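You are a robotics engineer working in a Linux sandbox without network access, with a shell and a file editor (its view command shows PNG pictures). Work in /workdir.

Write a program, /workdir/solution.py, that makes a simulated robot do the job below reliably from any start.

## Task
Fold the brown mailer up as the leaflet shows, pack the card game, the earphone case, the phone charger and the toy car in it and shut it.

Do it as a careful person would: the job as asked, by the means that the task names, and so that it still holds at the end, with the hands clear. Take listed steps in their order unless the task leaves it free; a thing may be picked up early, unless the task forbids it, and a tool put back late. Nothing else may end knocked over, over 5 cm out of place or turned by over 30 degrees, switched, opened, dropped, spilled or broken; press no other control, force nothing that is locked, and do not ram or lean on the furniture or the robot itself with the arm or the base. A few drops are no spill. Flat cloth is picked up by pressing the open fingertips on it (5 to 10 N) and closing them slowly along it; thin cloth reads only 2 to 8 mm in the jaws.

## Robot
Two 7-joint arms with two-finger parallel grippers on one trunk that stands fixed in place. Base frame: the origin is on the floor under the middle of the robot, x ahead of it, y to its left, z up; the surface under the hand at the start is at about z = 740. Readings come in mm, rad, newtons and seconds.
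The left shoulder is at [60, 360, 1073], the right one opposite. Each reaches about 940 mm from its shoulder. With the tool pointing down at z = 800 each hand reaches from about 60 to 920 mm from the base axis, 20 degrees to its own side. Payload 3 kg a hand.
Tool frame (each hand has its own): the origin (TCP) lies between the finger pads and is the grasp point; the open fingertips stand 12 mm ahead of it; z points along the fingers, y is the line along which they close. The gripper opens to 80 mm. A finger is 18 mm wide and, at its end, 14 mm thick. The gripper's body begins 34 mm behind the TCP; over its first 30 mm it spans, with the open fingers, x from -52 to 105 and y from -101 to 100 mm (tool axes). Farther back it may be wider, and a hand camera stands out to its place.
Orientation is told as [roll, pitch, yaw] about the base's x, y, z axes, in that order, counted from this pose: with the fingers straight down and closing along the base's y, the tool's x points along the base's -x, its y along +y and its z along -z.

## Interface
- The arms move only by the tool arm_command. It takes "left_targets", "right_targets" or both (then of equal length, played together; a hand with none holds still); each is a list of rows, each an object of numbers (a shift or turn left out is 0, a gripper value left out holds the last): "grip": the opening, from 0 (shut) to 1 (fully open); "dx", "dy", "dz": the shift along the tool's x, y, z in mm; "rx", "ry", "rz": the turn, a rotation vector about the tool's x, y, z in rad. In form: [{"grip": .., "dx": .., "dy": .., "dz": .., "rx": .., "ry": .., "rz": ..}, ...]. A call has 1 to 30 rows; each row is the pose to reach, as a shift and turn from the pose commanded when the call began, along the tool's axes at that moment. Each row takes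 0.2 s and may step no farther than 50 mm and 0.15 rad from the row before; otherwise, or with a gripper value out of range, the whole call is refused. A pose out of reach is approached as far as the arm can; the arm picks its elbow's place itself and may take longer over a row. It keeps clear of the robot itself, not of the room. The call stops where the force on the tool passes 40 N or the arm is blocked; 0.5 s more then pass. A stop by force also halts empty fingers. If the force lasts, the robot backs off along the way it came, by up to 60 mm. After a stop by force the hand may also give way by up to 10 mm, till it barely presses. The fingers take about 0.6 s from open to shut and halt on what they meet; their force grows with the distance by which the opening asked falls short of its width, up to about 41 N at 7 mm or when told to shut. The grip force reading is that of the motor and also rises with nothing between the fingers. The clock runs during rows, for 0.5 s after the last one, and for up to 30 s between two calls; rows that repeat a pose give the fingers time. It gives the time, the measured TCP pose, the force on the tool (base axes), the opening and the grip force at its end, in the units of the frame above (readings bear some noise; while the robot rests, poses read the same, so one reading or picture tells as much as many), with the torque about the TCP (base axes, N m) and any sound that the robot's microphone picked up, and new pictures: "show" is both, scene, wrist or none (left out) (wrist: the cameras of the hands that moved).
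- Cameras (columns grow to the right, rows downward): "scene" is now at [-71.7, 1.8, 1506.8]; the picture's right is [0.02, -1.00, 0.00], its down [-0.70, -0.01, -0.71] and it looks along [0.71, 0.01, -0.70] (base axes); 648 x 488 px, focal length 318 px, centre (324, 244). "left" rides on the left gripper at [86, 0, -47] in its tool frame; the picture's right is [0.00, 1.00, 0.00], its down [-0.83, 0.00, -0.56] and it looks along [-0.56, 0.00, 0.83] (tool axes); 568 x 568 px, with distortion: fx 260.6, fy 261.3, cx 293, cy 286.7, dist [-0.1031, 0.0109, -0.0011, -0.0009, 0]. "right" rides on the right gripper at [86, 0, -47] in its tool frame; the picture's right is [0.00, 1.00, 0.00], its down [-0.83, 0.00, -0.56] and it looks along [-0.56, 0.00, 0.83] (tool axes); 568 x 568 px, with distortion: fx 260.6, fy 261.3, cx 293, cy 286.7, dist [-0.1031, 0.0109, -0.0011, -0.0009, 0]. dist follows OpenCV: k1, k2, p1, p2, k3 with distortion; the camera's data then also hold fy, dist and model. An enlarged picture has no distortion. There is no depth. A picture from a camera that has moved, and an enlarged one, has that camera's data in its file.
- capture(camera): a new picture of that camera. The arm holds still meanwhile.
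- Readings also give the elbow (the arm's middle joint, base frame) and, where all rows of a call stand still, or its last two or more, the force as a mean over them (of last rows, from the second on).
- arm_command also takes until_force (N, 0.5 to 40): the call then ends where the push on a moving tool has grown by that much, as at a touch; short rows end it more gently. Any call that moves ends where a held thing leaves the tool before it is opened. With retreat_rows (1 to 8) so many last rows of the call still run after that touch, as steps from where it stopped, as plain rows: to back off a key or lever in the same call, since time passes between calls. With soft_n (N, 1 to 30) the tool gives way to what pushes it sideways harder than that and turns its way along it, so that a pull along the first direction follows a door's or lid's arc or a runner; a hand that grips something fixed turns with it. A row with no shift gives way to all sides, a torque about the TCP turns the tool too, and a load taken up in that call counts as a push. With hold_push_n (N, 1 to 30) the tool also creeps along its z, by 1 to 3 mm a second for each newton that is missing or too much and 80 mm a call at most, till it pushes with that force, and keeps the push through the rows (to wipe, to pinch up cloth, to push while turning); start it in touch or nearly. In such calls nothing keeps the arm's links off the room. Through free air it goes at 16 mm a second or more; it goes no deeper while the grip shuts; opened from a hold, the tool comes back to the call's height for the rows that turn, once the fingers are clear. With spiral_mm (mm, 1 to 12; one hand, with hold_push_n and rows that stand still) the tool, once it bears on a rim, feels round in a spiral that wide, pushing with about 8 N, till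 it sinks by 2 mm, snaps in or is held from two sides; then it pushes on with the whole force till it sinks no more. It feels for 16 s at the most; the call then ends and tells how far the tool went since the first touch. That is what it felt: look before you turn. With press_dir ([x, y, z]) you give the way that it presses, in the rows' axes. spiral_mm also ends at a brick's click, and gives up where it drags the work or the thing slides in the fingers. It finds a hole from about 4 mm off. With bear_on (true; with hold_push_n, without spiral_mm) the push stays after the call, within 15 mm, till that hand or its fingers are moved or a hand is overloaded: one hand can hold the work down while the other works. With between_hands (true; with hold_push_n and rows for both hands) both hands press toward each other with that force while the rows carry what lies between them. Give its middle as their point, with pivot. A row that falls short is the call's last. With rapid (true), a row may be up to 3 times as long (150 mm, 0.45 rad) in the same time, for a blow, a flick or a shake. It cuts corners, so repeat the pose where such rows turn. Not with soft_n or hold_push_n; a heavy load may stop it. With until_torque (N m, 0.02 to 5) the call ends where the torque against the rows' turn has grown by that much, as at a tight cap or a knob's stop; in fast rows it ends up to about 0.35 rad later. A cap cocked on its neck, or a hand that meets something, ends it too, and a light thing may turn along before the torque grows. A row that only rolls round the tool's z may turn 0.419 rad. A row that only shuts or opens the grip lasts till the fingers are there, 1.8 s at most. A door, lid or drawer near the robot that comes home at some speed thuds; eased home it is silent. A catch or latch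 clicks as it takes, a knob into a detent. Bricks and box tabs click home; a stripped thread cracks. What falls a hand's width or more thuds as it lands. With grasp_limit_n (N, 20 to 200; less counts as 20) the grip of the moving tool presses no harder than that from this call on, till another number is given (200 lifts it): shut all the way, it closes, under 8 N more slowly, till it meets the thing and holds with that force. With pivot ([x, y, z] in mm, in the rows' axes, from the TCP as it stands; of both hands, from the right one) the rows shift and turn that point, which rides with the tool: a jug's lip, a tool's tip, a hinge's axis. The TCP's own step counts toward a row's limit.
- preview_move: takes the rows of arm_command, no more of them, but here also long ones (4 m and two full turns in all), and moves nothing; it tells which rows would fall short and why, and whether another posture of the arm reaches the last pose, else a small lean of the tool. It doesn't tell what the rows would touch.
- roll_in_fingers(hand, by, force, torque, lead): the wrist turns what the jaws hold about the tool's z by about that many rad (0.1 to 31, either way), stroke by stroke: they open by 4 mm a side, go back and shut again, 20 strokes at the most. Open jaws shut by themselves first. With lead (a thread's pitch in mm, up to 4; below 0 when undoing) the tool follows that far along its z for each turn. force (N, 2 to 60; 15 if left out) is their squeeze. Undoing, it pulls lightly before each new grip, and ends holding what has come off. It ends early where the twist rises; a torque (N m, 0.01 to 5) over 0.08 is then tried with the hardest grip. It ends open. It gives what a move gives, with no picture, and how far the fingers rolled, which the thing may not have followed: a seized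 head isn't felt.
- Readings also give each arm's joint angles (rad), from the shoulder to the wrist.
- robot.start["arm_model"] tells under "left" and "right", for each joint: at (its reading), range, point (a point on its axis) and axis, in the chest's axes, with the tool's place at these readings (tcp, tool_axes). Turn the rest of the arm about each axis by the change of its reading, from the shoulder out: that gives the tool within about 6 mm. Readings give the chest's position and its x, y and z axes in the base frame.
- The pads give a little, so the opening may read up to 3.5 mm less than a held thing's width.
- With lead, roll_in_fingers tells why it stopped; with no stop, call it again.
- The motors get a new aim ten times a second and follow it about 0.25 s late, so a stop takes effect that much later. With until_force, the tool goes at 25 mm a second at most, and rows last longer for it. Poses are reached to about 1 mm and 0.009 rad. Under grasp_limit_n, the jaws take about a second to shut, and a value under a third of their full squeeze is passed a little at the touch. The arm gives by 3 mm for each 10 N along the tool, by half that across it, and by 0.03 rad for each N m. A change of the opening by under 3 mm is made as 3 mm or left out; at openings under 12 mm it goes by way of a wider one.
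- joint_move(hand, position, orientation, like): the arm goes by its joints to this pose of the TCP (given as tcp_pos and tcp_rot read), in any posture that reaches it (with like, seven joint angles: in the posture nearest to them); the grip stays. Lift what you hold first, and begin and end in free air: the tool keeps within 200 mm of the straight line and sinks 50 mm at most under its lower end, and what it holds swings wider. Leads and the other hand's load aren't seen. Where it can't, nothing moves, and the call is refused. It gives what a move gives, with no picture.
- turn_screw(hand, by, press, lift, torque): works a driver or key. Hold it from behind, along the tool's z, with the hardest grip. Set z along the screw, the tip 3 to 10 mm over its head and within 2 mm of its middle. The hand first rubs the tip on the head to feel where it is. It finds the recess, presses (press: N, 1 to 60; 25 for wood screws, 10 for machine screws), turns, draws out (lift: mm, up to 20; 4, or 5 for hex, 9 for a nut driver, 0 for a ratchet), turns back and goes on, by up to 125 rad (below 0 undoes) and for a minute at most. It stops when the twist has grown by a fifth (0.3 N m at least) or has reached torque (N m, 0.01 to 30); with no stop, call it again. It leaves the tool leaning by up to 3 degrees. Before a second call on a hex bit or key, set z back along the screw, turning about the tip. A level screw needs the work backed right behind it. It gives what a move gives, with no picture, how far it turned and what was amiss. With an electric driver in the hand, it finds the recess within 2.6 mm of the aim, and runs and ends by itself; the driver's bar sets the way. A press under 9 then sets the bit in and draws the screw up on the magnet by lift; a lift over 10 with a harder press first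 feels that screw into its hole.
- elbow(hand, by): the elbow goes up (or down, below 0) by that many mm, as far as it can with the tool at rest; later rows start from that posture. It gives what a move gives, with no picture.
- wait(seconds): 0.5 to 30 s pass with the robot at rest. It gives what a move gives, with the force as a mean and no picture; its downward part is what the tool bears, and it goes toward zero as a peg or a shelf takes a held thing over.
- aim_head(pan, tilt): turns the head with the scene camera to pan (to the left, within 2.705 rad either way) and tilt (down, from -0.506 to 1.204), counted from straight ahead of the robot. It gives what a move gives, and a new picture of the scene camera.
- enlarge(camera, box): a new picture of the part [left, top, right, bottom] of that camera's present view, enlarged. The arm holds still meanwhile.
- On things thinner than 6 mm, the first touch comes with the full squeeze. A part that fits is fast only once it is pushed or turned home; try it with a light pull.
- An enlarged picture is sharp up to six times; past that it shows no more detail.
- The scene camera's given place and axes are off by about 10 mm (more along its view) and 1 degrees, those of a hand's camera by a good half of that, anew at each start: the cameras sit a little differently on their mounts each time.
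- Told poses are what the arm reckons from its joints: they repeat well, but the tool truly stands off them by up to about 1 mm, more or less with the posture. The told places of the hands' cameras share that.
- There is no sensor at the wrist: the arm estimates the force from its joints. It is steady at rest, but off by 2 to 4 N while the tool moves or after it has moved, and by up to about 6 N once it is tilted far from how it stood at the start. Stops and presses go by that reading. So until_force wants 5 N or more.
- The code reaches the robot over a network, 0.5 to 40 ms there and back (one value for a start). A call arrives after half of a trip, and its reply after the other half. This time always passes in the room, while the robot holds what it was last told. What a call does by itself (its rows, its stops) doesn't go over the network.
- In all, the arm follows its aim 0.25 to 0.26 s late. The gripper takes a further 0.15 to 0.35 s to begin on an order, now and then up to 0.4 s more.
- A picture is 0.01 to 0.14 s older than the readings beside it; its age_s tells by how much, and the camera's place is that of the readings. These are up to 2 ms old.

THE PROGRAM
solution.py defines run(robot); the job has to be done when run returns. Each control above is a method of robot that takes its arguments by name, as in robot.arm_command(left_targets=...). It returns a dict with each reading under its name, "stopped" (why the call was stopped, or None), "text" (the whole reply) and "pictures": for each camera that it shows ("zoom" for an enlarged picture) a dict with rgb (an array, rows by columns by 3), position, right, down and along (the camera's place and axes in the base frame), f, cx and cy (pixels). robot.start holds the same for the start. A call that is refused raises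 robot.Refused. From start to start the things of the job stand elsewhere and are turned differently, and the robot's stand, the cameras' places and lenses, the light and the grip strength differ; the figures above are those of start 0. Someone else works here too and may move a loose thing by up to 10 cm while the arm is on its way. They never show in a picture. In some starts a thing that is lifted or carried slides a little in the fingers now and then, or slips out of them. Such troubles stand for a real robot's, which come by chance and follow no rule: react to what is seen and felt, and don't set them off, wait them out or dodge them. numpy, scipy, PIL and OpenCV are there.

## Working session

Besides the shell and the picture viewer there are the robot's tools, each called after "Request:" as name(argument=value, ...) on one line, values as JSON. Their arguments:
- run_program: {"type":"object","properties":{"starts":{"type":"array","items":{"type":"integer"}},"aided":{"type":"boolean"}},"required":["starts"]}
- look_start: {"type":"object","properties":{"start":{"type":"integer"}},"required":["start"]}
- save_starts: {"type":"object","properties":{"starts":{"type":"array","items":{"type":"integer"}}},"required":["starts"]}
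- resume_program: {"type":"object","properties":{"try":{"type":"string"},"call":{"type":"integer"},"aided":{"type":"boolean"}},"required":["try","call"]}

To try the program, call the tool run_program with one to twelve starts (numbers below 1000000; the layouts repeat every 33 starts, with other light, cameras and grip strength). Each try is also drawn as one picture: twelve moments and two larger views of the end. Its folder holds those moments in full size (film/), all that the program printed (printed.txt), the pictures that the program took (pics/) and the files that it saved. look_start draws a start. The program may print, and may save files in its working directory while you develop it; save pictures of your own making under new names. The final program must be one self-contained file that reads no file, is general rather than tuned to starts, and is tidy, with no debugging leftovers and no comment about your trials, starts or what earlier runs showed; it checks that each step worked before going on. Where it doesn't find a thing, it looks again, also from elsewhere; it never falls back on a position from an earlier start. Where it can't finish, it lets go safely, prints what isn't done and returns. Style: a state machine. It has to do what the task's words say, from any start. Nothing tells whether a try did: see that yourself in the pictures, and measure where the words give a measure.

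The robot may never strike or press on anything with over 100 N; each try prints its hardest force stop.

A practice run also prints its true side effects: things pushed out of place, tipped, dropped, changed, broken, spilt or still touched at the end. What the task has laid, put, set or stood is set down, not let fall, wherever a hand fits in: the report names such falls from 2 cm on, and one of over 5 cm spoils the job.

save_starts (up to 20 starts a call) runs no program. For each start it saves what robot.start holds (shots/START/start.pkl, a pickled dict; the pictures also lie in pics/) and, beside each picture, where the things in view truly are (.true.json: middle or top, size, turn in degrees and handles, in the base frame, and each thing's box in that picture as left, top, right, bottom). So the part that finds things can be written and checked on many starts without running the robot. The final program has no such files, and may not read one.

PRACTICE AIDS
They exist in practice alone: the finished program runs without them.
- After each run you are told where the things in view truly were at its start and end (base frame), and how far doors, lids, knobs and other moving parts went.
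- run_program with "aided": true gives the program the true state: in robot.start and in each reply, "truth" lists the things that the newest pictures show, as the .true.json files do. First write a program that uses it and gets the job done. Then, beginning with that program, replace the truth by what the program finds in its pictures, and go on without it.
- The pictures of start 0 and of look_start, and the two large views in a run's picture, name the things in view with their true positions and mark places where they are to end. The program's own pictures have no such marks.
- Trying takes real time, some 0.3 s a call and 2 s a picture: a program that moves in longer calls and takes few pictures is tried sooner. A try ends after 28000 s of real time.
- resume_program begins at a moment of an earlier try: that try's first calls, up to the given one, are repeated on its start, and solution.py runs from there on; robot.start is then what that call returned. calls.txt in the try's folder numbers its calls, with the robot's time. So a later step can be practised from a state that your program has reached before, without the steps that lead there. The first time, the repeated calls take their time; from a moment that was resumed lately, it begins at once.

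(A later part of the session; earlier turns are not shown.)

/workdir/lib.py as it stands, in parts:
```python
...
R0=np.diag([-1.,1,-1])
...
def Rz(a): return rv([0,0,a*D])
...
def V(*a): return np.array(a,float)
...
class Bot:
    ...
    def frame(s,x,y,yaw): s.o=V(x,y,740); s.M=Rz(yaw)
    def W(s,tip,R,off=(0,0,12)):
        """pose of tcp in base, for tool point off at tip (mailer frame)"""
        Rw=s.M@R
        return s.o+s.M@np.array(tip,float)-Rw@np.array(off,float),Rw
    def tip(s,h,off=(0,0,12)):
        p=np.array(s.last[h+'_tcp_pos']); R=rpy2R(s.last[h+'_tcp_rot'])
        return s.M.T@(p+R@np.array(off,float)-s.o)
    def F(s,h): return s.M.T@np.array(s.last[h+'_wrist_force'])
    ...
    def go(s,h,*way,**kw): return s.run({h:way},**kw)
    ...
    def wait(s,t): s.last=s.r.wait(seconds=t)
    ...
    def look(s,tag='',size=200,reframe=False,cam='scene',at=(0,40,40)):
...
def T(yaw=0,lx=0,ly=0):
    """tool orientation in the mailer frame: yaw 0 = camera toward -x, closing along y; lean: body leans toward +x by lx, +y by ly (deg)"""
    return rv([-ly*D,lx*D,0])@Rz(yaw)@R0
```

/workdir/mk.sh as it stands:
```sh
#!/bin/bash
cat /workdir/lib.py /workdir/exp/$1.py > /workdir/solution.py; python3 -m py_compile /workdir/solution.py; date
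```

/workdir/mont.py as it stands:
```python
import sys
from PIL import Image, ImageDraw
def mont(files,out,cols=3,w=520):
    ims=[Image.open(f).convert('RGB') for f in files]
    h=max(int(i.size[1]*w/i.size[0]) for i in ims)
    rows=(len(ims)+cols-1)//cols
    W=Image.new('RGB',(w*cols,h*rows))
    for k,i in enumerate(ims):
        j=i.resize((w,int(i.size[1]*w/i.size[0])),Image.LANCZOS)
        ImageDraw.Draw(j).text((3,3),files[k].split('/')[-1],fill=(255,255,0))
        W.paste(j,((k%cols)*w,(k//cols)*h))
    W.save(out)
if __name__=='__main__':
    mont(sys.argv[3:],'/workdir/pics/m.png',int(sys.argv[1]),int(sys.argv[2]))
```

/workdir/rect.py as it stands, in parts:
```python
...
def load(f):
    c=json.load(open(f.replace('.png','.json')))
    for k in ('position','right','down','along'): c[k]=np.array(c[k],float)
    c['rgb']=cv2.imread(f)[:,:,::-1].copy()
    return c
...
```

View /workdir/pics/m.png

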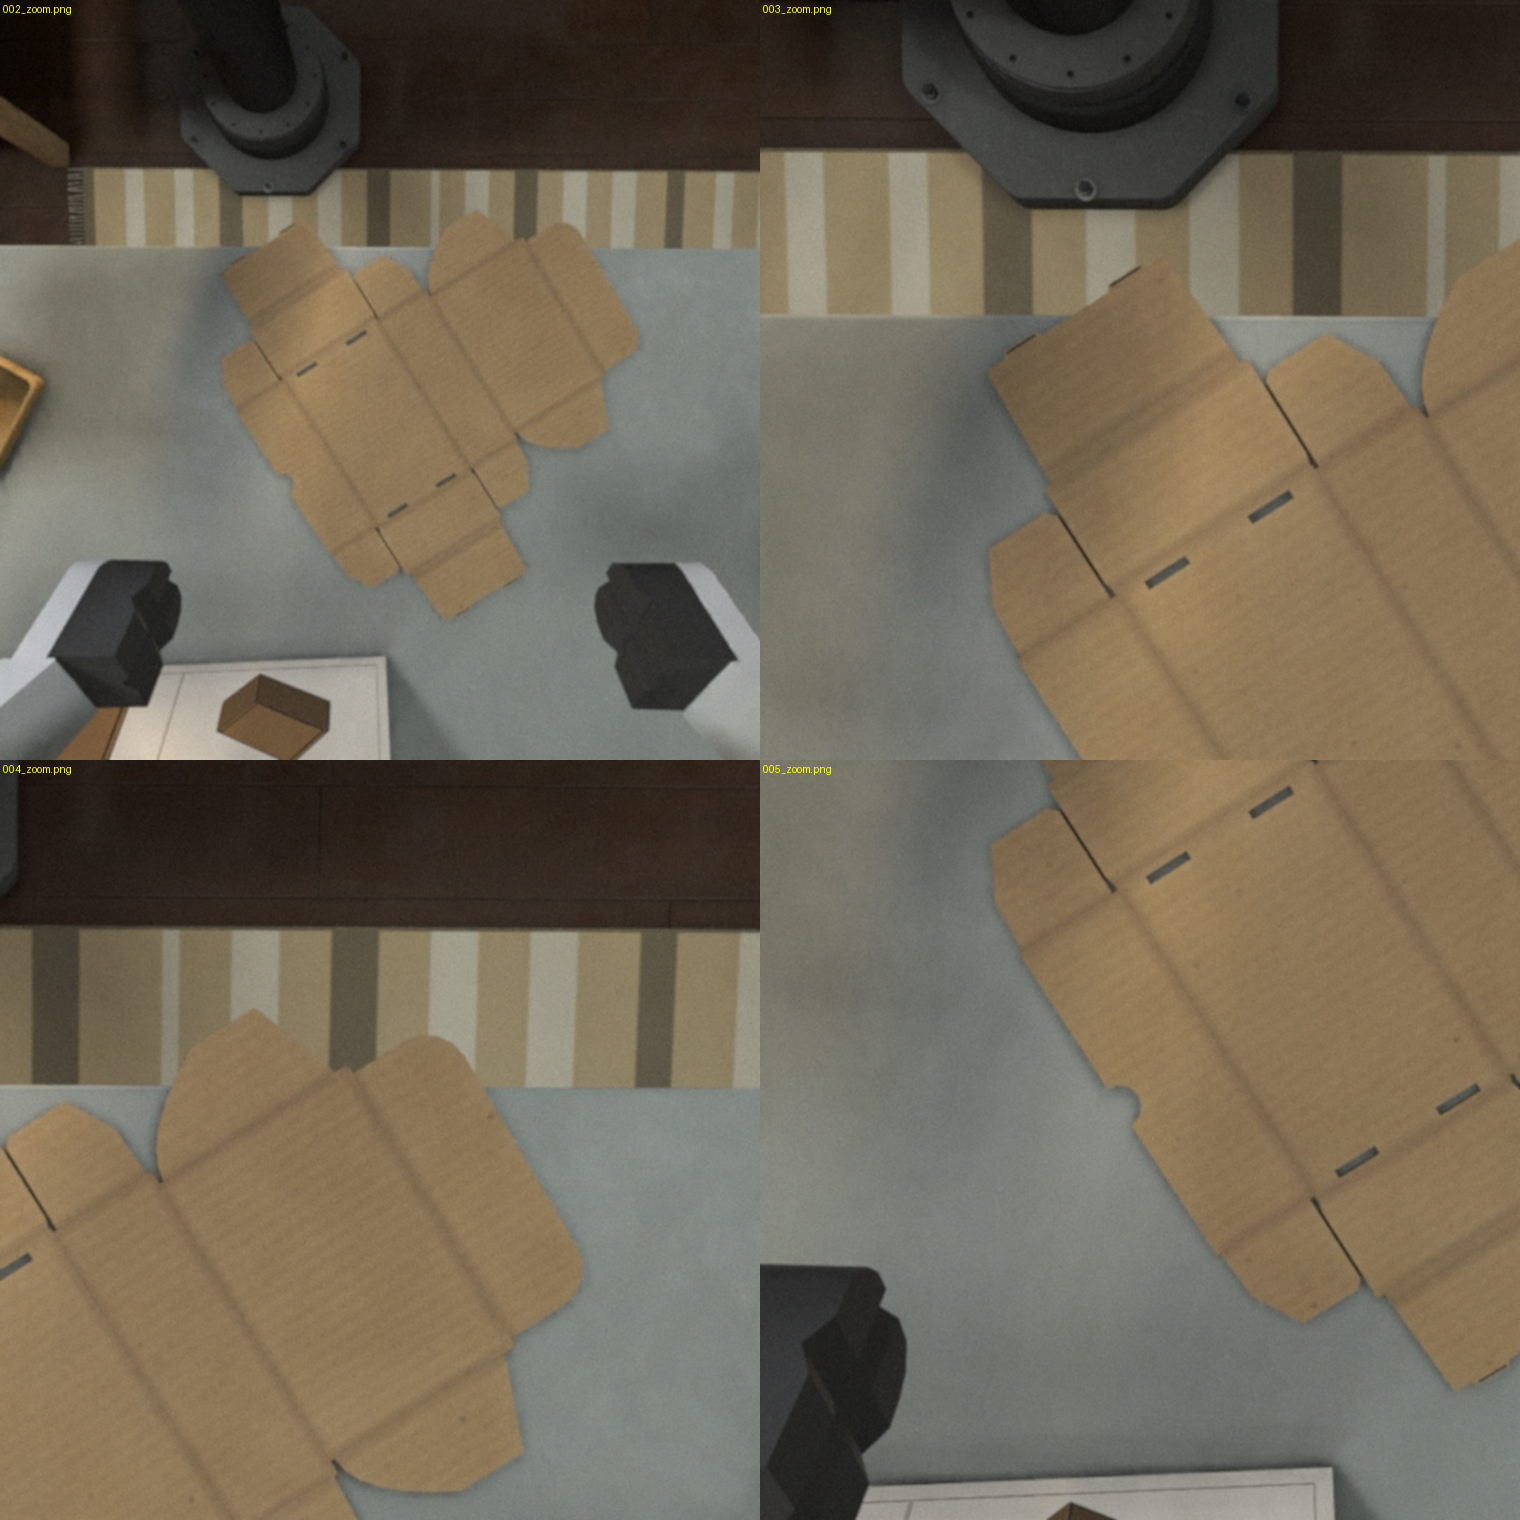

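View /workdir/pics/leaf.png

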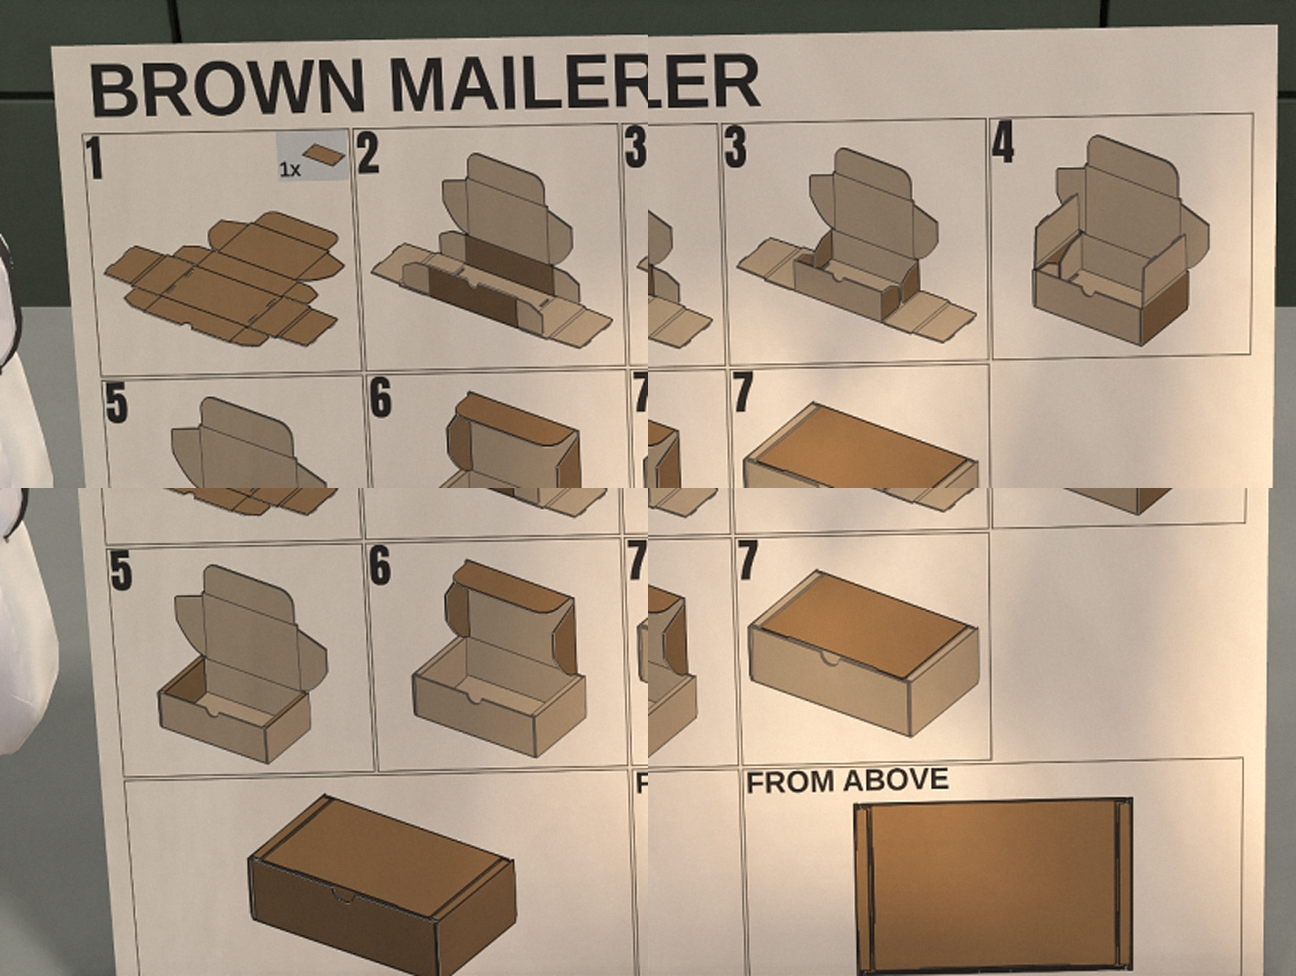

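```bash
cd /workdir && python -c "
import pickle
s=pickle.load(open('shots/3/start.pkl','rb'))
print(s.keys())
import json
print(json.dumps(s['arm_model'],default=lambda a:a.tolist())[:3500])
print(s['text'][:1500])
"; cat runs/016_start3/printed.txt | tail -30; cat runs/016_start3/calls.txt | tail -12 | cut -c1-200
```

```text
dict_keys(['stopped', 'text', 'time', 'left_tcp_pos', 'left_tcp_rot', 'left_wrist_force', 'left_torque', 'left_finger_gap', 'left_grasp_force', 'left_joint angles', 'left_elbow', 'right_tcp_pos', 'right_tcp_rot', 'right_wrist_force', 'right_torque', 'right_finger_gap', 'right_grasp_force', 'right_joint angles', 'right_elbow', 'chest position', 'chest axes', 'head pan, tilt', 'pictures', 'arm_model'])
{"left": {"at": [0.34278, 0.15499, 0.0843, 1.90485, -0.01484, 1.0828, 0.43371], "range": [[-2.86234, 2.86234], [-1.72788, 1.72788], [-2.86234, 2.86234], [0.10472, 3.03687], [-2.86234, 2.86234], [-0.57596, 3.12414], [-3.64774, 2.07694]], "point": [[60.0, 360.0, 0.0], [60.0, 360.0, 0.0], [105.9, 343.6, 312.2], [180.1, 309.8, 299.5], [523.6, 152.4, 192.2], [523.6, 152.4, 192.2], [603.4, 115.5, 85.2]], "axis": [[0.0, 0.0, -1.0], [0.3361, 0.9418, 0.0], [-0.1454, 0.0519, -0.988], [0.4132, 0.9105, -0.013], [-0.8016, 0.3705, 0.4692], [0.4196, 0.9077, 0.0001], [0.0003, -0.0002, 1.0]], "slides": [false, false, false, false, false, false, false], "tcp": [603.4, 115.5, -14.8], "tool_axes": [[-1.0, -0.0008, 0.0003], [-0.0008, 1.0, 0.0002], [-0.0003, 0.0002, -1.0]]}, "right": {"at": [-0.07278, -0.23161, -0.00017, 2.42618, 0.0, 0.94702, -0.0733], "range": [[-2.86234, 2.86234], [-1.72788, 1.72788], [-2.86234, 2.86234], [0.10472, 3.03687], [-2.86234, 2.86234], [-0.57596, 3.12414], [-3.64774, 2.07694]], "point": [[60.0, -360.0, 0.0], [60.0, -360.0, 0.0], [-12.4, -354.7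, 307.6], [67.7, -360.6, 326.5], [426.7, -386.8, 169.2], [426.7, -386.8, 169.2], [514.4, -393.2, 62.2]], "axis": [[0.0, 0.0, 1.0], [0.0727, 0.9974, 0.0], [-0.229, 0.0167, 0.9733], [0.0729, 0.9973, 0.0], [0.8096, -0.0591, -0.584], [0.0729, 0.9973, 0.0001], [0.0002, 0.0001, -1.0]], "slides": [false, false, false, false, false, false, false], "tcp": [514.5, -393.2, -37.8], "tool_axes": [[-1.0, -0.0003, -0.0002], [-0.0003, 1.0, 0.0001], [0.0002, 0.0001, -1.0]]}}
time: 0.0
left_tcp_pos: [603.3, 115.3, 1058.2]
left_tcp_rot: [0.0, 0.0, 0.0]
left_wrist_force: [0.0, 0.0, 0.0]
left_torque: [0.0, 0.0, 0.0]
left_finger_gap: 79.9
left_grasp_force: 0.1
left_joint angles: [0.342, 0.155, 0.084, 1.904, -0.014, 1.082, 0.435]
left_elbow: [180.1, 310.0, 1373.1]
right_tcp_pos: [514.5, -393.1, 1035.2]
right_tcp_rot: [0.0, 0.0, 0.0]
right_wrist_force: [0.0, 0.0, 0.0]
right_torque: [0.0, 0.0, 0.0]
right_finger_gap: 79.9
right_grasp_force: 0.0
right_joint angles: [-0.073, -0.232, 0.0, 2.426, 0.0, 0.948, -0.073]
right_elbow: [68.0, -360.9, 1400.1]
chest position: [0.1, 0.0, 1073.0]
chest axes: [[1.0, 0.0, 0.0], [0.0, 1.0, 0.0], [0.0, 0.0, 1.0]]
head pan, tilt: [-0.087, 0.846]
70 t=21 r tip[ 50.8 -81.4  40.7] F[-0.7 -4.8 -0.6] g0.0
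  TRUTH 70 ([609.0, 57.0, 742.0], 4.0, 0) Lo=1 Ro=1 Rt=-0 F=70 B=0 lid=-0 LFe=-0 RFe=-0 LBe=0 RBe=0
  TRUTH rel ([609.0, 57.0, 741.0], 4.0, 0) Lo=1 Lt=-0 Ro=1 F=32 B=0 lid=-0 LFe=-0 RFe=-0 LBe=0 RBe=0
95 t=26 r tip[ 49.6 -59.9  45.2] F[-0.9 -4.3  0.2] g0.0
  TRUTH 95 ([609.0, 57.0, 741.0], 4.0, 0) Lo=1 Ro=1 Rt=-0 F=96 B=0 lid=-0 LFe=-0 RFe=-0 LBe=0 RBe=0
  TRUTH rel ([609.0, 57.0, 741.0], 4.0, 0) Lo=1 Lt=-0 Ro=1 F=46 B=0 lid=-0 LFe=-0 RFe=-0 LBe=0 RBe=0
115 t=30 r tip[ 50.1 -43.6  41.1] F[-1.3 -2.3  2.4] g0.0
  TRUTH 115 ([609.0, 57.0, 741.0], 4.0, 0) Lo=1 Ro=1 Rt=-0 F=117 B=0 lid=-0 LFe=-0 RFe=-0 LBe=0 RBe=0
  TRUTH rel ([609.0, 57.0, 741.0], 4.0, 0) Lo=1 Lt=-0 Ro=1 F=57 B=0 lid=-0 LFe=-0 RFe=-0 LBe=0 RBe=0
135 t=35 r tip[ 50.8 -30.7  32.7] F[-0.5 -5.4  1.3] g0.0
  TRUTH 135 ([609.0, 57.0, 741.0], 4.0, 0) Lo=0 Ro=0 Rt=-0 F=135 B=0 lid=-0 LFe=-1 RFe=-1 LBe=0 RBe=0
  TRUTH rel ([609.0, 57.0, 741.0], 4.0, 0) Lo=0 Lt=-0 Ro=0 F=68 B=0 lid=-0 LFe=-1 RFe=-1 LBe=0 RBe=0
135 t=41 r tip[ 50.2 -31.1  32. ] F[-0.1 -5.4  1.6] g0.0
  TRUTH 135 ([610.0, 57.0, 741.0], 4.0, 0) Lo=0 Ro=0 Rt=-0 F=135 B=0 lid=-0 LFe=-2 RFe=-2 LBe=0 RBe=0
  TRUTH rel ([610.0, 57.0, 741.0], 4.0, 0) Lo=0 Lt=-0 Ro=0 F=79 B=0 lid=-0 LFe=-1 RFe=-1 LBe=0 RBe=0
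  TRUTH rel ([610.0, 57.0, 741.0], 4.0, 0) Lo=0 Lt=-0 Ro=0 F=79 B=0 lid=-0 LFe=-1 RFe=-1 LBe=0 RBe=0
27 32.0 s enlarge
28 35.2 s arm_command
29 35.2 s enlarge
30 37.7 s arm_command
31 37.8 s enlarge
32 40.9 s arm_command
33 47.4 s wait
34 47.5 s enlarge
35 50.0 s arm_command
36 50.0 s enlarge
37 55.5 s wait
38 55.5 s enlarge
```

```bash
cd /workdir && cat exp/e8.py; head -30 runs/016_start3/printed.txt; cat runs/016_start3/calls.txt | head -30; cat top.py geo.py | head -80
```

```text
def run(robot):
    b=Bot(robot); b.frame(609,57,3.7)
    P='right'; x=50; R=T(90,0,-30); off=(-9,0,12)
    def c(th,r=47): 
        t=th*D
        if th<=60:
            return b.W((x,-56.5-58*np.cos(t)-1.5*np.sin(t)+5+1,1.5+58*np.sin(t)-1.5*np.cos(t)-8.7),R,off)
        return b.W((x,-56.5-r*np.cos(t)-1.5*np.sin(t)+3,1.5+r*np.sin(t)-1.5*np.cos(t)),R,off)
    out=b.W((x,-120,11),R,off)
    b.go(P,b.W((x,-150,70),T(0))+(0,),b.W((x,-140,70),R,off),out,say=False)
    rest=18
    for k,th in enumerate((70,95,115,135,135)):
        b.go(P,*[c(a) for a in np.linspace(rest,th,max(2,int((th-rest)/8)+1))],step=12,tag=th)
        if b.last['stopped']: return
        if k==4: b.wait(6)
        b.look(th)
        b.go(P,*[c(a) for a in np.linspace(th,25,5)][1:],out,step=20,say=False)
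        rest=b.look('rel')['F']
    b.wait(5); b.look('rel')
70 t=21 r tip[ 50.8 -81.4  40.7] F[-0.7 -4.8 -0.6] g0.0
  TRUTH 70 ([609.0, 57.0, 742.0], 4.0, 0) Lo=1 Ro=1 Rt=-0 F=70 B=0 lid=-0 LFe=-0 RFe=-0 LBe=0 RBe=0
  TRUTH rel ([609.0, 57.0, 741.0], 4.0, 0) Lo=1 Lt=-0 Ro=1 F=32 B=0 lid=-0 LFe=-0 RFe=-0 LBe=0 RBe=0
95 t=26 r tip[ 49.6 -59.9  45.2] F[-0.9 -4.3  0.2] g0.0
  TRUTH 95 ([609.0, 57.0, 741.0], 4.0, 0) Lo=1 Ro=1 Rt=-0 F=96 B=0 lid=-0 LFe=-0 RFe=-0 LBe=0 RBe=0
  TRUTH rel ([609.0, 57.0, 741.0], 4.0, 0) Lo=1 Lt=-0 Ro=1 F=46 B=0 lid=-0 LFe=-0 RFe=-0 LBe=0 RBe=0
115 t=30 r tip[ 50.1 -43.6  41.1] F[-1.3 -2.3  2.4] g0.0
  TRUTH 115 ([609.0, 57.0, 741.0], 4.0, 0) Lo=1 Ro=1 Rt=-0 F=117 B=0 lid=-0 LFe=-0 RFe=-0 LBe=0 RBe=0
  TRUTH rel ([609.0, 57.0, 741.0], 4.0, 0) Lo=1 Lt=-0 Ro=1 F=57 B=0 lid=-0 LFe=-0 RFe=-0 LBe=0 RBe=0
135 t=35 r tip[ 50.8 -30.7  32.7] F[-0.5 -5.4  1.3] g0.0
  TRUTH 135 ([609.0, 57.0, 741.0], 4.0, 0) Lo=0 Ro=0 Rt=-0 F=135 B=0 lid=-0 LFe=-1 RFe=-1 LBe=0 RBe=0
  TRUTH rel ([609.0, 57.0, 741.0], 4.0, 0) Lo=0 Lt=-0 Ro=0 F=68 B=0 lid=-0 LFe=-1 RFe=-1 LBe=0 RBe=0
135 t=41 r tip[ 50.2 -31.1  32. ] F[-0.1 -5.4  1.6] g0.0
  TRUTH 135 ([610.0, 57.0, 741.0], 4.0, 0) Lo=0 Ro=0 Rt=-0 F=135 B=0 lid=-0 LFe=-2 RFe=-2 LBe=0 RBe=0
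  TRUTH rel ([610.0, 57.0, 741.0], 4.0, 0) Lo=0 Lt=-0 Ro=0 F=79 B=0 lid=-0 LFe=-1 RFe=-1 LBe=0 RBe=0
  TRUTH rel ([610.0, 57.0, 741.0], 4.0, 0) Lo=0 Lt=-0 Ro=0 F=79 B=0 lid=-0 LFe=-1 RFe=-1 LBe=0 RBe=0
1 3.1 s arm_command
2 4.4 s arm_command
3 5.8 s arm_command
4 7.1 s arm_command
5 9.2 s arm_command
6 9.3 s capture
7 9.3 s enlarge
8 10.8 s arm_command
9 10.9 s enlarge
10 12.4 s arm_command
11 12.4 s enlarge
12 15.0 s wait
13 15.0 s enlarge
14 19.2 s arm_command
15 21.3 s arm_command
16 21.3 s capture
17 21.4 s enlarge
18 23.1 s arm_command
19 23.1 s enlarge
20 25.5 s arm_command
21 25.5 s enlarge
22 27.1 s arm_command
23 27.1 s enlarge
24 30.0 s arm_command
25 30.1 s enlarge
26 32.0 s arm_command
27 32.0 s enlarge
28 35.2 s arm_command
29 35.2 s enlarge
30 37.7 s arm_command
import numpy as np,cv2,json
from rect import *
W=np.zeros((4*330,5*320,3),np.uint8)
for s in range(20):
    c=load(f'shots/{s}/pics/000_scene.png')
    im=rect(c,(0,0),-90,(-800,480),(300,1200),.25,741)
    im=np.ascontiguousarray(im)
    for x in range(400,1200,200): cv2.line(im,(0,int((1200-x)/4)),(8,int((1200-x)/4)),(255,255,0))
    cv2.line(im,(200,215),(200,225),(255,255,0))
    cv2.circle(im,(290,285),197,(0,255,255),1)
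    cv2.putText(im,str(s),(2,12),0,.5,(255,255,0))
    W[(s//5)*230:(s//5)*230+225,(s%5)*320:(s%5)*320+320]=im
cv2.imwrite('pics/m.png',W[:920,:,::-1])
import json,numpy as np,collections,pickle
acc=collections.defaultdict(lambda: collections.defaultdict(list))
for s in range(20):
    th={}
    for c in ('scene','left','right'):
        for t in json.load(open(f'/workdir/shots/{s}/pics/000_{c}.true.json'))['things']:
            th[t['name']]=t
    m=th['brown mailer']; a=np.radians(m['yaw']); R=np.array([[np.cos(a),-np.sin(a),0],[np.sin(a),np.cos(a),0],[0,0,1]])
    c=np.array(m['centre']); c[2]=740
    for n,t in th.items():
        if 'pivot' in t:
            acc[n]['centre'].append(R.T@(np.array(t['centre'])-c))
            acc[n]['pivot'].append(R.T@(np.array(t['pivot'])-c))
            acc[n]['axis'].append(R.T@np.array(t['axis']))
            acc[n]['so'].append(t['shut_open'])
            if 'handles' in t: acc[n]['h'].append(R.T@(np.array(t['handles'][0])-c))
np.set_printoptions(precision=1,suppress=True)
for n in sorted(acc):
    print(n[13:],len(acc[n]['centre']),{k:np.round(np.mean(v,0),1).tolist() for k,v in acc[n].items()})
d=pickle.load(open('shots/0/start.pkl','rb')); print(d.keys()); print({k:(v if k!='rgb' else v.shape) for k,v in d['pictures']['left'].items()})
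```

```bash
cd /workdir && cat > exp/e10.py <<'E'
def run(robot):
    b=Bot(robot); b.frame(609.5,57,3.7)
    print(b.tip('left'),b.F('left'),b.tip('right'))
    P='right'; x=50; R=T(90,0,-30); off=(-9,0,12)
    def c(th,r=47): 
        t=th*D
        if th<=60:
            return b.W((x,-56.5-58*np.cos(t)-1.5*np.sin(t)+5+1,1.5+58*np.sin(t)-1.5*np.cos(t)-8.7),R,off)
        return b.W((x,-56.5-r*np.cos(t)-1.5*np.sin(t)+3,1.5+r*np.sin(t)-1.5*np.cos(t)),R,off)
    Ri=T(90,0,-12); oi=(9,0,12)
    def ins(th,r=47):
        t=th*D
        return b.W((x,-56.5-r*np.cos(t)+1.5*np.sin(t),1.5+r*np.sin(t)+1.5*np.cos(t)),Ri,oi)
    out=b.W((x,-120,11),R,off)
    b.go(P,b.W((x,-110,75),Ri,oi),b.W((x,-58,75),Ri,oi),b.W((x,-58,50),Ri,oi),say=False)
    for th in (50,25,2):
        b.go(P,*[ins(a) for a in np.linspace(80,th,7)],tag=th)
        b.look(th,size=120)
        b.go(P,*[ins(a) for a in np.linspace(th,88,5)][1:],say=False)
        rest=b.look('rel',size=120)['F']
    b.go(P,b.W((x,-58,75),Ri,oi),b.W((x,-130,75),R,off),out,say=False)
    for k,(th,w) in enumerate(((90,0),(90,5),(90,15))):
        b.go(P,*[c(a) for a in np.linspace(rest,th,max(2,int((th-rest)/10)+1))],step=12,tag=th)
        if w: b.wait(w)
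        b.look(th,size=120)
        b.go(P,*[c(a) for a in np.linspace(th,25,5)][1:],out,step=20,say=False)
        rest=b.look('rel',size=120)['F']
    b.go(P,*[c(a) for a in np.linspace(rest,135,9)],step=12,tag=135)
    b.go('left',(b.p['left']+[0,0,20],b.R['left']),(b.p['left']+[0,120,60],b.R['left']))
    b.go(P,*[c(a) for a in np.linspace(135,183,7)],step=12,tag=180)
    b.look(180,size=120)
    b.go(P,*[c(a) for a in np.linspace(180,70,10)][1:],step=20,say=False)
    b.look('rel',size=120)
E
./mk.sh e10
```

```text
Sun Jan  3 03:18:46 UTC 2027
```

Request:
resume_program(try="runs/016_start3", call=38, aided=true)

```text
start 3: the program ran to its end; ended at 110 s after 35 calls; force stops 2, the hardest at 47 N; side effects: parcel is still touched; picture: runs/018_start3/film.png
truly, at the start (base frame, mm): brown mailer middle [608.0, 56.0, 741.0], turned 3.0 degrees; card game middle [704.0, -373.0, 753.0], turned -151.0 degrees; brown mailer inside top [608.0, 60.0, 743.0], turned 3.0 degrees; earphone case middle [769.0, -326.0, 755.0], turned -60.0 degrees; phone charger middle [717.0, -245.0, 755.0], turned -66.0 degrees; toy car middle [646.0, -288.0, 754.0], turned -50.0 degrees; brown mailer back wall middle [603.0, 142.0, 741.0], turned to -0.0 degrees (shut 90.0, open 0.0); brown mailer lid middle [598.0, 225.0, 741.0], turned to -0.0 degrees (shut 90.0, open 0.0); brown mailer left back ear middle [488.0, 133.0, 741.0], turned to 0.0 degrees (shut 90.0, open 0.0); brown mailer right back ear middle [718.0, 147.0, 741.0], turned to 0.0 degrees (shut 90.0, open 0.0); brown mailer left outer wall middle [486.0, 49.0, 741.0], turned to -0.0 degrees (shut 90.0, open 0.0); brown mailer right outer wall middle [730.0, 64.0, 741.0],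 turned to -0.0 degrees (shut 90.0, open 0.0); brown mailer front wall middle [613.0, -29.0, 741.0], turned to 0.0 degrees (shut 90.0, open 0.0); brown mailer left lid wing middle [495.0, 220.0, 741.0], turned to 0.0 degrees (shut 90.0, open 0.0); brown mailer right lid wing middle [701.0, 233.0, 741.0], turned to 0.0 degrees (shut 90.0, open 0.0); brown mailer left wall top middle [453.0, 47.0, 741.0], turned to -0.0 degrees (shut 90.0, open 0.0)
truly, at the end (base frame, mm): brown mailer middle [608.0, 77.0, 741.0], turned 7.0 degrees; card game middle [704.0, -378.0, 753.0], turned -151.0 degrees; brown mailer inside top [608.0, 81.0, 743.0], turned 7.0 degrees; earphone case middle [769.0, -331.0, 755.0], turned -60.0 degrees; phone charger middle [718.0, -250.0, 755.0], turned -66.0 degrees; toy car middle [647.0, -294.0, 754.0], turned -50.0 degrees; brown mailer front wall middle [615.0, 15.0, 769.0], turned to 77.0 degrees (shut 90.0, open 0.0); brown mailer back wall middle [598.0, 162.0, 741.0], turned to -0.0 degrees (shut 90.0, open 0.0); brown mailer right front ear middle [729.0, 28.0, 768.0], turned to -0.9 degrees (shut 90.0, open 0.0); brown mailer left outer wall middle [486.0, 63.0, 742.0], turned to 0.0 degrees (shut 90.0, open 0.0); brown mailer left back ear middle [484.0, 147.0, 742.0], turned to 0.0 degrees (shut 90.0, open 0.0); brown mailer left front ear middle [501.0, 1.0, 768.0], turned to -0.9 degrees (shut 90.0, open 0.0); brown mailer right outer wall middle [730.0, 91.0, 742.0], turned to 0.0 degrees (shut 90.0, open 0.0); brown mailer right back ear middle [712.0, 174.0, 742.0], turned to 0.0 degrees (shut 90.0, open 0.0); brown mailer left wall top middle [454.0, 59.0, 742.0], turned to 0.0 degrees (shut 90.0, open 0.0); brown mailer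 lid middle [588.0, 245.0, 742.0], turned to 0.0 degrees (shut 90.0, open 0.0)
truly, parts that move: brown mailer back wall turns from 90 (shut) to 0 (open) degrees: -0 at the start, -0 to -0 on the way, -0 at the end; brown mailer lid turns from 90 (shut) to 0 (open) degrees: -0 at the start, -0 to -0 on the way, 0 at the end; brown mailer left back ear turns from 90 (shut) to 0 (open) degrees: 0 at the start, 0 to 0 on the way, 0 at the end; brown mailer right back ear turns from 90 (shut) to 0 (open) degrees: 0 at the start, 0 to 0 on the way, 0 at the end; brown mailer left outer wall turns from 90 (shut) to 0 (open) degrees: -0 at the start, -0 to 0.6 on the way, 0 at the end; brown mailer right outer wall turns from 90 (shut) to 0 (open) degrees: -0 at the start, -0 to 0.6 on the way, 0 at the end; brown mailer front wall turns from 90 (shut) to 0 (open) degrees: 0 at the start, 0 to 137.8 on the way, 77 at the end; brown mailer left lid wing turns from 90 (shut) to 0 (open) degrees: 0 at the start, 0 to 0 on the way, 0 at the end
[-14.5  35.2   5.4] [-2.6  3.4 23.5] [  49.5 -127.2    6.9]
50 t=59 r tip[ 50.2 -77.8  40.7] F[-0.2  0.5  0.6] g0.0
  TRUTH 50 ([610.0, 57.0, 741.0], 4.0, 0) Lo=0 Lt=-0 Ro=0 Rt=-0 F=49 B=0 lid=-0 RFe=-1 LBe=0 RBe=0
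  TRUTH rel ([610.0, 57.0, 741.0], 4.0, 0) Lo=0 Lt=-0 Ro=0 Rt=-0 F=63 B=0 lid=-0 RFe=-1 LBe=0 RBe=0
25 t=63 r tip[ 50.3 -90.8  25.1] F[-0.  -0.5  1.3] g0.0
  TRUTH 25 ([610.0, 57.0, 741.0], 4.0, 0) Lo=0 Lt=-0 Ro=0 Rt=-0 F=24 B=0 lid=-0 RFe=-1 LBe=0 RBe=0
  TRUTH rel ([610.0, 57.0, 741.0], 4.0, 0) Lo=0 Lt=-0 Ro=0 Rt=-0 F=50 B=0 lid=-0 RFe=-1 LBe=0 RBe=0
2 t=66 r tip[ 50.1 -95.3   7. ] F[-0.3  0.8  0.8] g0.0
  TRUTH 2 ([610.0, 57.0, 741.0], 4.0, 0) Lo=0 Lt=-0 Ro=0 Rt=-0 F=2 B=0 lid=-0 RFe=-0 LBe=0 RBe=0
  TRUTH rel ([610.0, 57.0, 741.0], 4.0, 0) Lo=0 Lt=-0 Ro=0 Rt=-0 F=27 B=0 lid=-0 RFe=-0 LBe=0 RBe=0
90 t=71 r tip[ 50.1 -64.9  44.3] F[ 0.2 -3.4 -0.1] g0.0
  TRUTH 90 ([610.0, 57.0, 741.0], 4.0, 0) Lo=0 Ro=0 Rt=-0 F=91 B=0 lid=-0 LFe=-0 RFe=-0 LBe=0 RBe=0
  TRUTH rel ([610.0, 57.0, 741.0], 4.0, 0) Lo=0 Lt=-0 Ro=0 F=43 B=0 lid=-0 LFe=-0 RFe=-0 LBe=0 RBe=0
90 t=75 r tip[ 50.4 -65.   44.1] F[ 0.6 -1.9  0.2] g0.0
  TRUTH 90 ([610.0, 57.0, 741.0], 4.0, 0) Lo=0 Ro=0 Rt=-0 F=91 B=0 lid=-0 LFe=-0 RFe=-0 LBe=0 RBe=0
  TRUTH rel ([610.0, 57.0, 741.0], 4.0, 0) Lo=0 Lt=-0 Ro=0 F=43 B=0 lid=-0 LFe=-0 RFe=-0 LBe=0 RBe=0
90 t=84 r tip[ 50.7 -64.5  44.3] F[-0.4 -2.  -0.2] g0.0
  TRUTH 90 ([610.0, 57.0, 741.0], 4.0, 0) Lo=0 Ro=0 Rt=-0 F=92 B=0 lid=-0 LFe=-0 RFe=-0 LBe=0 RBe=0
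  TRUTH rel ([610.0, 57.0, 741.0], 4.0, 0) Lo=0 Lt=-0 Ro=0 F=43 B=0 lid=-0 LFe=-0 RFe=-0 LBe=0 RBe=0
135 t=105 r tip[ 50.7 -31.2  32. ] F[-1.5 -4.8  2.8] g0.0
   TXT ['stops so far: 1, the hardest at 40 N', 'stopped in row 2 (left hand): the force on the tool passed its limit at 40 N (the readings are from after the stop); the commanded pose is now the measured one']
 t=105 l tip[-13.5  35.2   5.6] F[ 0.8 -0.4  2.3] g70.1
   TXT ['stops so far: 2, the hardest at 47 N', 'stopped in row 7 (right hand): the force on the tool passed its limit at 47 N (the readings are from after the stop); the commanded pose is now the measured one']
180 t=108 r tip[ 55.  -15.9  29.1] F[-1.9 -1.6  4.3] g0.0
  TRUTH 180 ([611.0, 70.0, 741.0], 6.0, 0) Lo=0 Lt=0 Ro=0 Rt=0 F=138 B=0 LFe=-6 RFe=-6 LBe=0 RBe=0
   TXT ['stops so far: 2, the hardest at 47 N']
  TRUTH rel ([608.0, 77.0, 741.0], 7.0, 0) Lo=0 Lt=0 Ro=0 F=77 B=-0 lid=0 LFe=-1 RFe=-1 LBe=0 RBe=0
```

```bash
cd /workdir
python mont.py 3 500 runs/003_start0/pics/0{11,15,18,22,26,29}_zoom.png; cat runs/003_start0/solution.py | tail -32
```

```text
        p=np.array(p,float)
        d=s.R[h].T@(p-s.p[h]); w=Rot.from_matrix(s.R[h].T@R).as_rotvec()
        n=int(max(np.linalg.norm(d)/40,np.linalg.norm(w)/.13,1))+1
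        rows=[]
        for i in range(1,n+1):
            f=i/n
            row=dict(zip(('dx','dy','dz','rx','ry','rz'),map(float,np.r_[d*f,w*f])))
            if grip is not None: row['grip']=grip
            rows.append(row)
        rows+= [rows[-1]]*2
        r=s.r.arm_command(**{h+'_targets':rows},**kw)
        s.p[h]=p; s.R[h]=R
        print(h,p,r[h+'_tcp_pos'],r[h+'_tcp_rot'],r[h+'_joint angles'],r['stopped'])
        return r
def run(robot):
    b=B(robot)
    # top view of blank
    b.go('left',[700,260,1130],Ry(0.597)@R0)
    robot.enlarge(camera='left',box=[100,90,490,480])
    robot.enlarge(camera='left',box=[150,130,350,330])
    robot.enlarge(camera='left',box=[280,130,480,330])
    robot.enlarge(camera='left',box=[150,250,350,450])
    robot.enlarge(camera='left',box=[280,250,480,450])
    # left camera looks horizontally along -y at right gripper
    b.go('left',[560,330,1000],Rx(-np.pi/2)@Rz(-np.pi/2)@Ry(0.597)@R0)
    for yaw in (0,np.pi/2):
        for g in (1,0.3,0):
            b.go('right',[560,-50,960],Rz(yaw)@R0,grip=g)
            robot.wait(seconds=1)
            robot.enlarge(camera='left',box=[170,150,420,400])
    robot.capture(camera='scene')
    robot.capture(camera='right')
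```

View /workdir/pics/m.png

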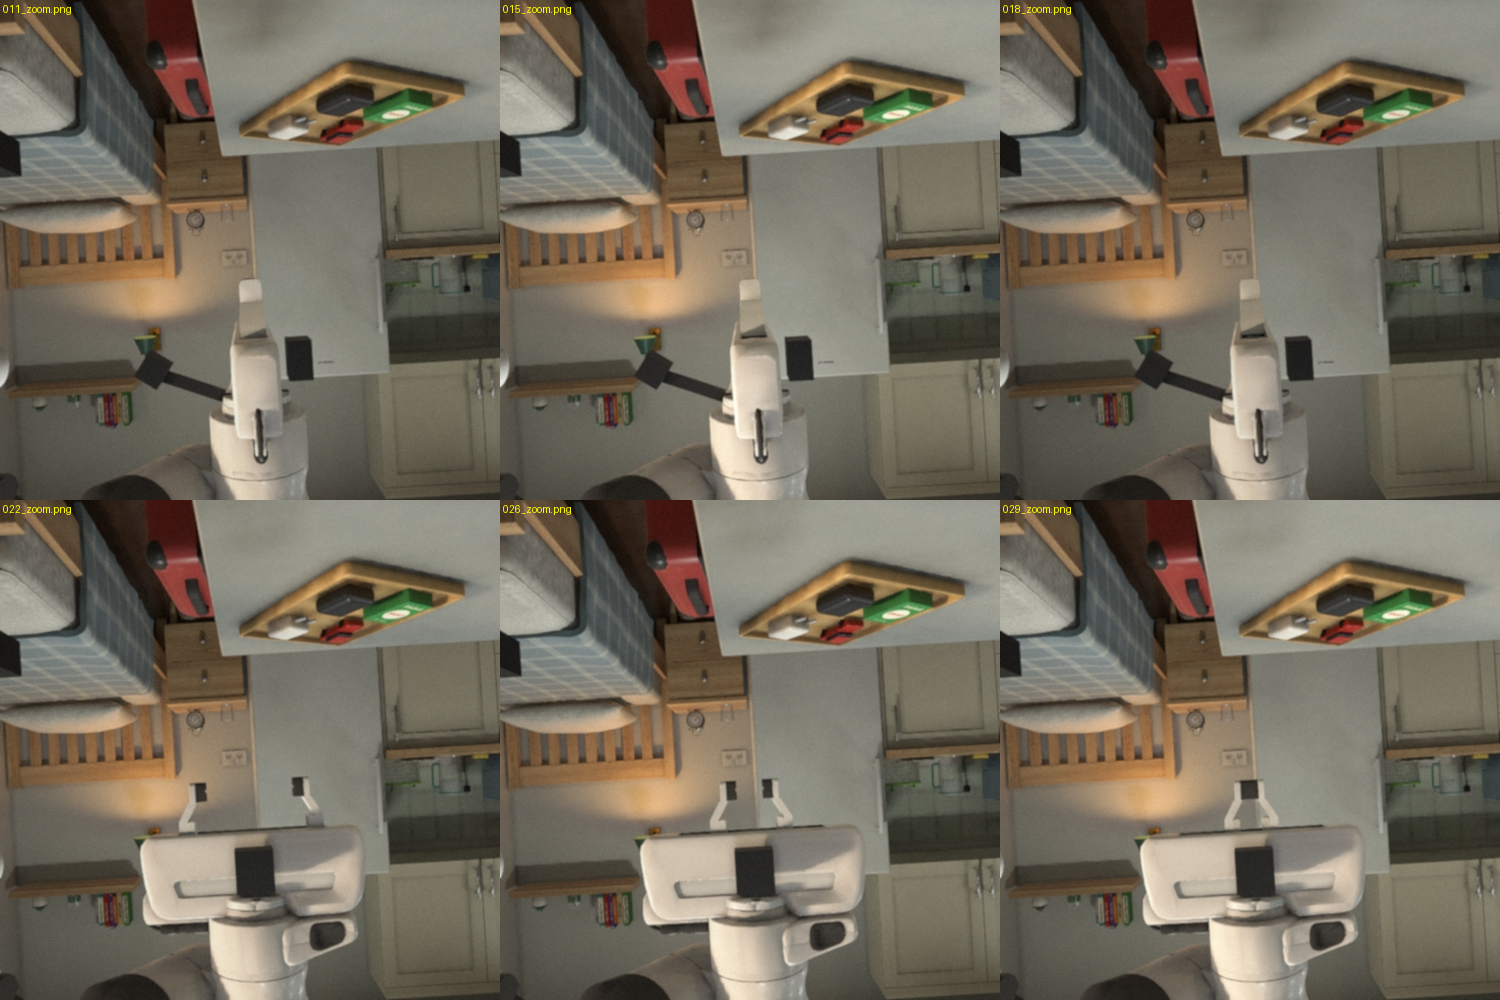

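```bash
cd /workdir && cat rect.py; cat runs/003_start0/printed.txt | cut -c1-200; cat > fithand.py <<'E'
import numpy as np,cv2
from rect import *
from lib import *
out=[]
for f,yaw in (('018',0),('029',90)):
    c=load(f'runs/003_start0/pics/{f}_zoom.png')
    R=Rz(yaw)@R0; p=V(560,-50,960)
    # rectify onto the tool plane facing the camera
    s=.3
    us=np.arange(-130,130,s); vs=np.arange(-230,30,s)
    U,Vv=np.meshgrid(us,vs)
    ax=R[:,0] if yaw==0 else R[:,1]
    P=p+U[...,None]*ax+Vv[...,None]*R[:,2]
    d=P-np.array(c['position']); z=d@np.array(c['along'])
    u=c['cx']+c['f']*(d@np.array(c['right']))/z; v=c['cy']+c['f']*(d@np.array(c['down']))/z
    im=cv2.remap(c['rgb'],u.astype('f4'),v.astype('f4'),cv2.INTER_CUBIC)
    im=np.ascontiguousarray(im)
    for a in range(-120,130,20):
        x=int((a+130)/s); cv2.line(im,(x,0),(x,im.shape[0]),(0,255,255),1) if a%40==0 else None; cv2.putText(im,str(a),(x,12),0,.4,(255,255,0))
    for a in range(-220,30,20):
        y=int((a+230)/s); cv2.line(im,(0,y),(im.shape[1],y),(0,255,255),1) if a%40==0 else None; cv2.putText(im,str(a),(0,y),0,.4,(255,255,0))
    out.append(im)
    print(R.T@(np.array(c['position'])-p))
cv2.imwrite('pics/m.png',np.hstack(out)[:,:,::-1])
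E
python fithand.py
```

```text
import json,numpy as np,cv2
def load(f):
    c=json.load(open(f.replace('.png','.json')))
    for k in ('position','right','down','along'): c[k]=np.array(c[k],float)
    c['rgb']=cv2.imread(f)[:,:,::-1].copy()
    return c
def project(c,P):
    d=np.asarray(P,float)-c['position']; z=d@c['along']; x=d@c['right']/z; y=d@c['down']/z
    if c.get('dist') is not None:
        k1,k2,p1,p2,k3=c['dist']; r2=x*x+y*y; k=1+k1*r2+k2*r2*r2+k3*r2**3
        x,y=x*k+2*p1*x*y+p2*(r2+2*x*x), y*k+p1*(r2+2*y*y)+2*p2*x*y
    return np.stack([c['cx']+c['f']*x,c['cy']+c.get('fy',c['f'])*y],-1)
def rect(c,o,yaw,xr,yr,s,z):
    xs=np.arange(xr[0],xr[1],1/s); ys=np.arange(yr[1],yr[0],-1/s)
    X,Y=np.meshgrid(xs,ys); a=np.radians(yaw)
    P=np.stack([o[0]+X*np.cos(a)-Y*np.sin(a),o[1]+X*np.sin(a)+Y*np.cos(a),np.full_like(X,z)],-1)
    uv=(project(c,P)-0.5).astype(np.float32)
    return cv2.remap(c['rgb'],uv[...,0],uv[...,1],cv2.INTER_CUBIC)
if __name__=='__main__':
    out=None
    for n in (2,3,4,5,6):
        c=load(f'runs/003_start0/pics/00{n}_zoom.png')
        im=rect(c,(711,263),32,(-240,240),(-140,300),3,742)
        if out is None: out=im
        else:
            m=cv2.erode((im.sum(2)>0).astype(np.uint8),np.ones((9,9)))>0; out[m]=im[m]
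    for x in range(-240,240,20):
        cv2.line(out,((x+240)*3,0),((x+240)*3,10),(255,255,0)); cv2.putText(out,str(x),((x+240)*3-10,22),0,.35,(255,255,0))
    for y in range(-140,300,20):
        cv2.line(out,(0,(300-y)*3),(10,(300-y)*3),(255,255,0)); cv2.putText(out,str(y),(12,(300-y)*3+4),0,.35,(255,255,0))
    cv2.imwrite('pics/m.png',out[:,:,::-1])
left [ 700.  260. 1130.] [687.9, 261.1, 1124.0] [0.004, 0.536, 0.002] [0.112, 0.874, 0.047, 0.56, 0.049, 2.239, 0.171] None
left [ 560.  330. 1000.] [556.0, 331.3, 987.0] [0.115, -0.974, -1.667] [-0.278, 0.113, 0.037, 2.272, 1.016, 1.269, -2.438] None
right [560. -50. 960.] [560.1, -49.9, 959.6] [0.0, 0.0, 0.0] [0.374, 0.253, 0.188, 2.044, -0.063, 0.85, 0.597] None
right [560. -50. 960.] [560.2, -50.1, 959.8] [0.0, 0.0, 0.0] [0.374, 0.253, 0.188, 2.044, -0.063, 0.85, 0.597] None
right [560. -50. 960.] [560.2, -50.1, 959.8] [0.0, 0.0, 0.0] [0.374, 0.253, 0.188, 2.044, -0.063, 0.85, 0.597] None
right [560. -50. 960.] [559.8, -50.0, 960.5] [0.0, 0.003, 1.569] [0.204, 0.265, 0.367, 2.042, -0.127, 0.855, -0.927] None
right [560. -50. 960.] [559.8, -50.0, 960.5] [0.0, 0.002, 1.569] [0.204, 0.265, 0.367, 2.042, -0.127, 0.855, -0.925] None
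right [560. -50. 960.] [559.8, -50.0, 960.6] [0.0, 0.002, 1.569] [0.204, 0.265, 0.367, 2.042, -0.127, 0.855, -0.925] None
[  1.7 467.9  17.7]
[-468.     1.7   17.7]
```

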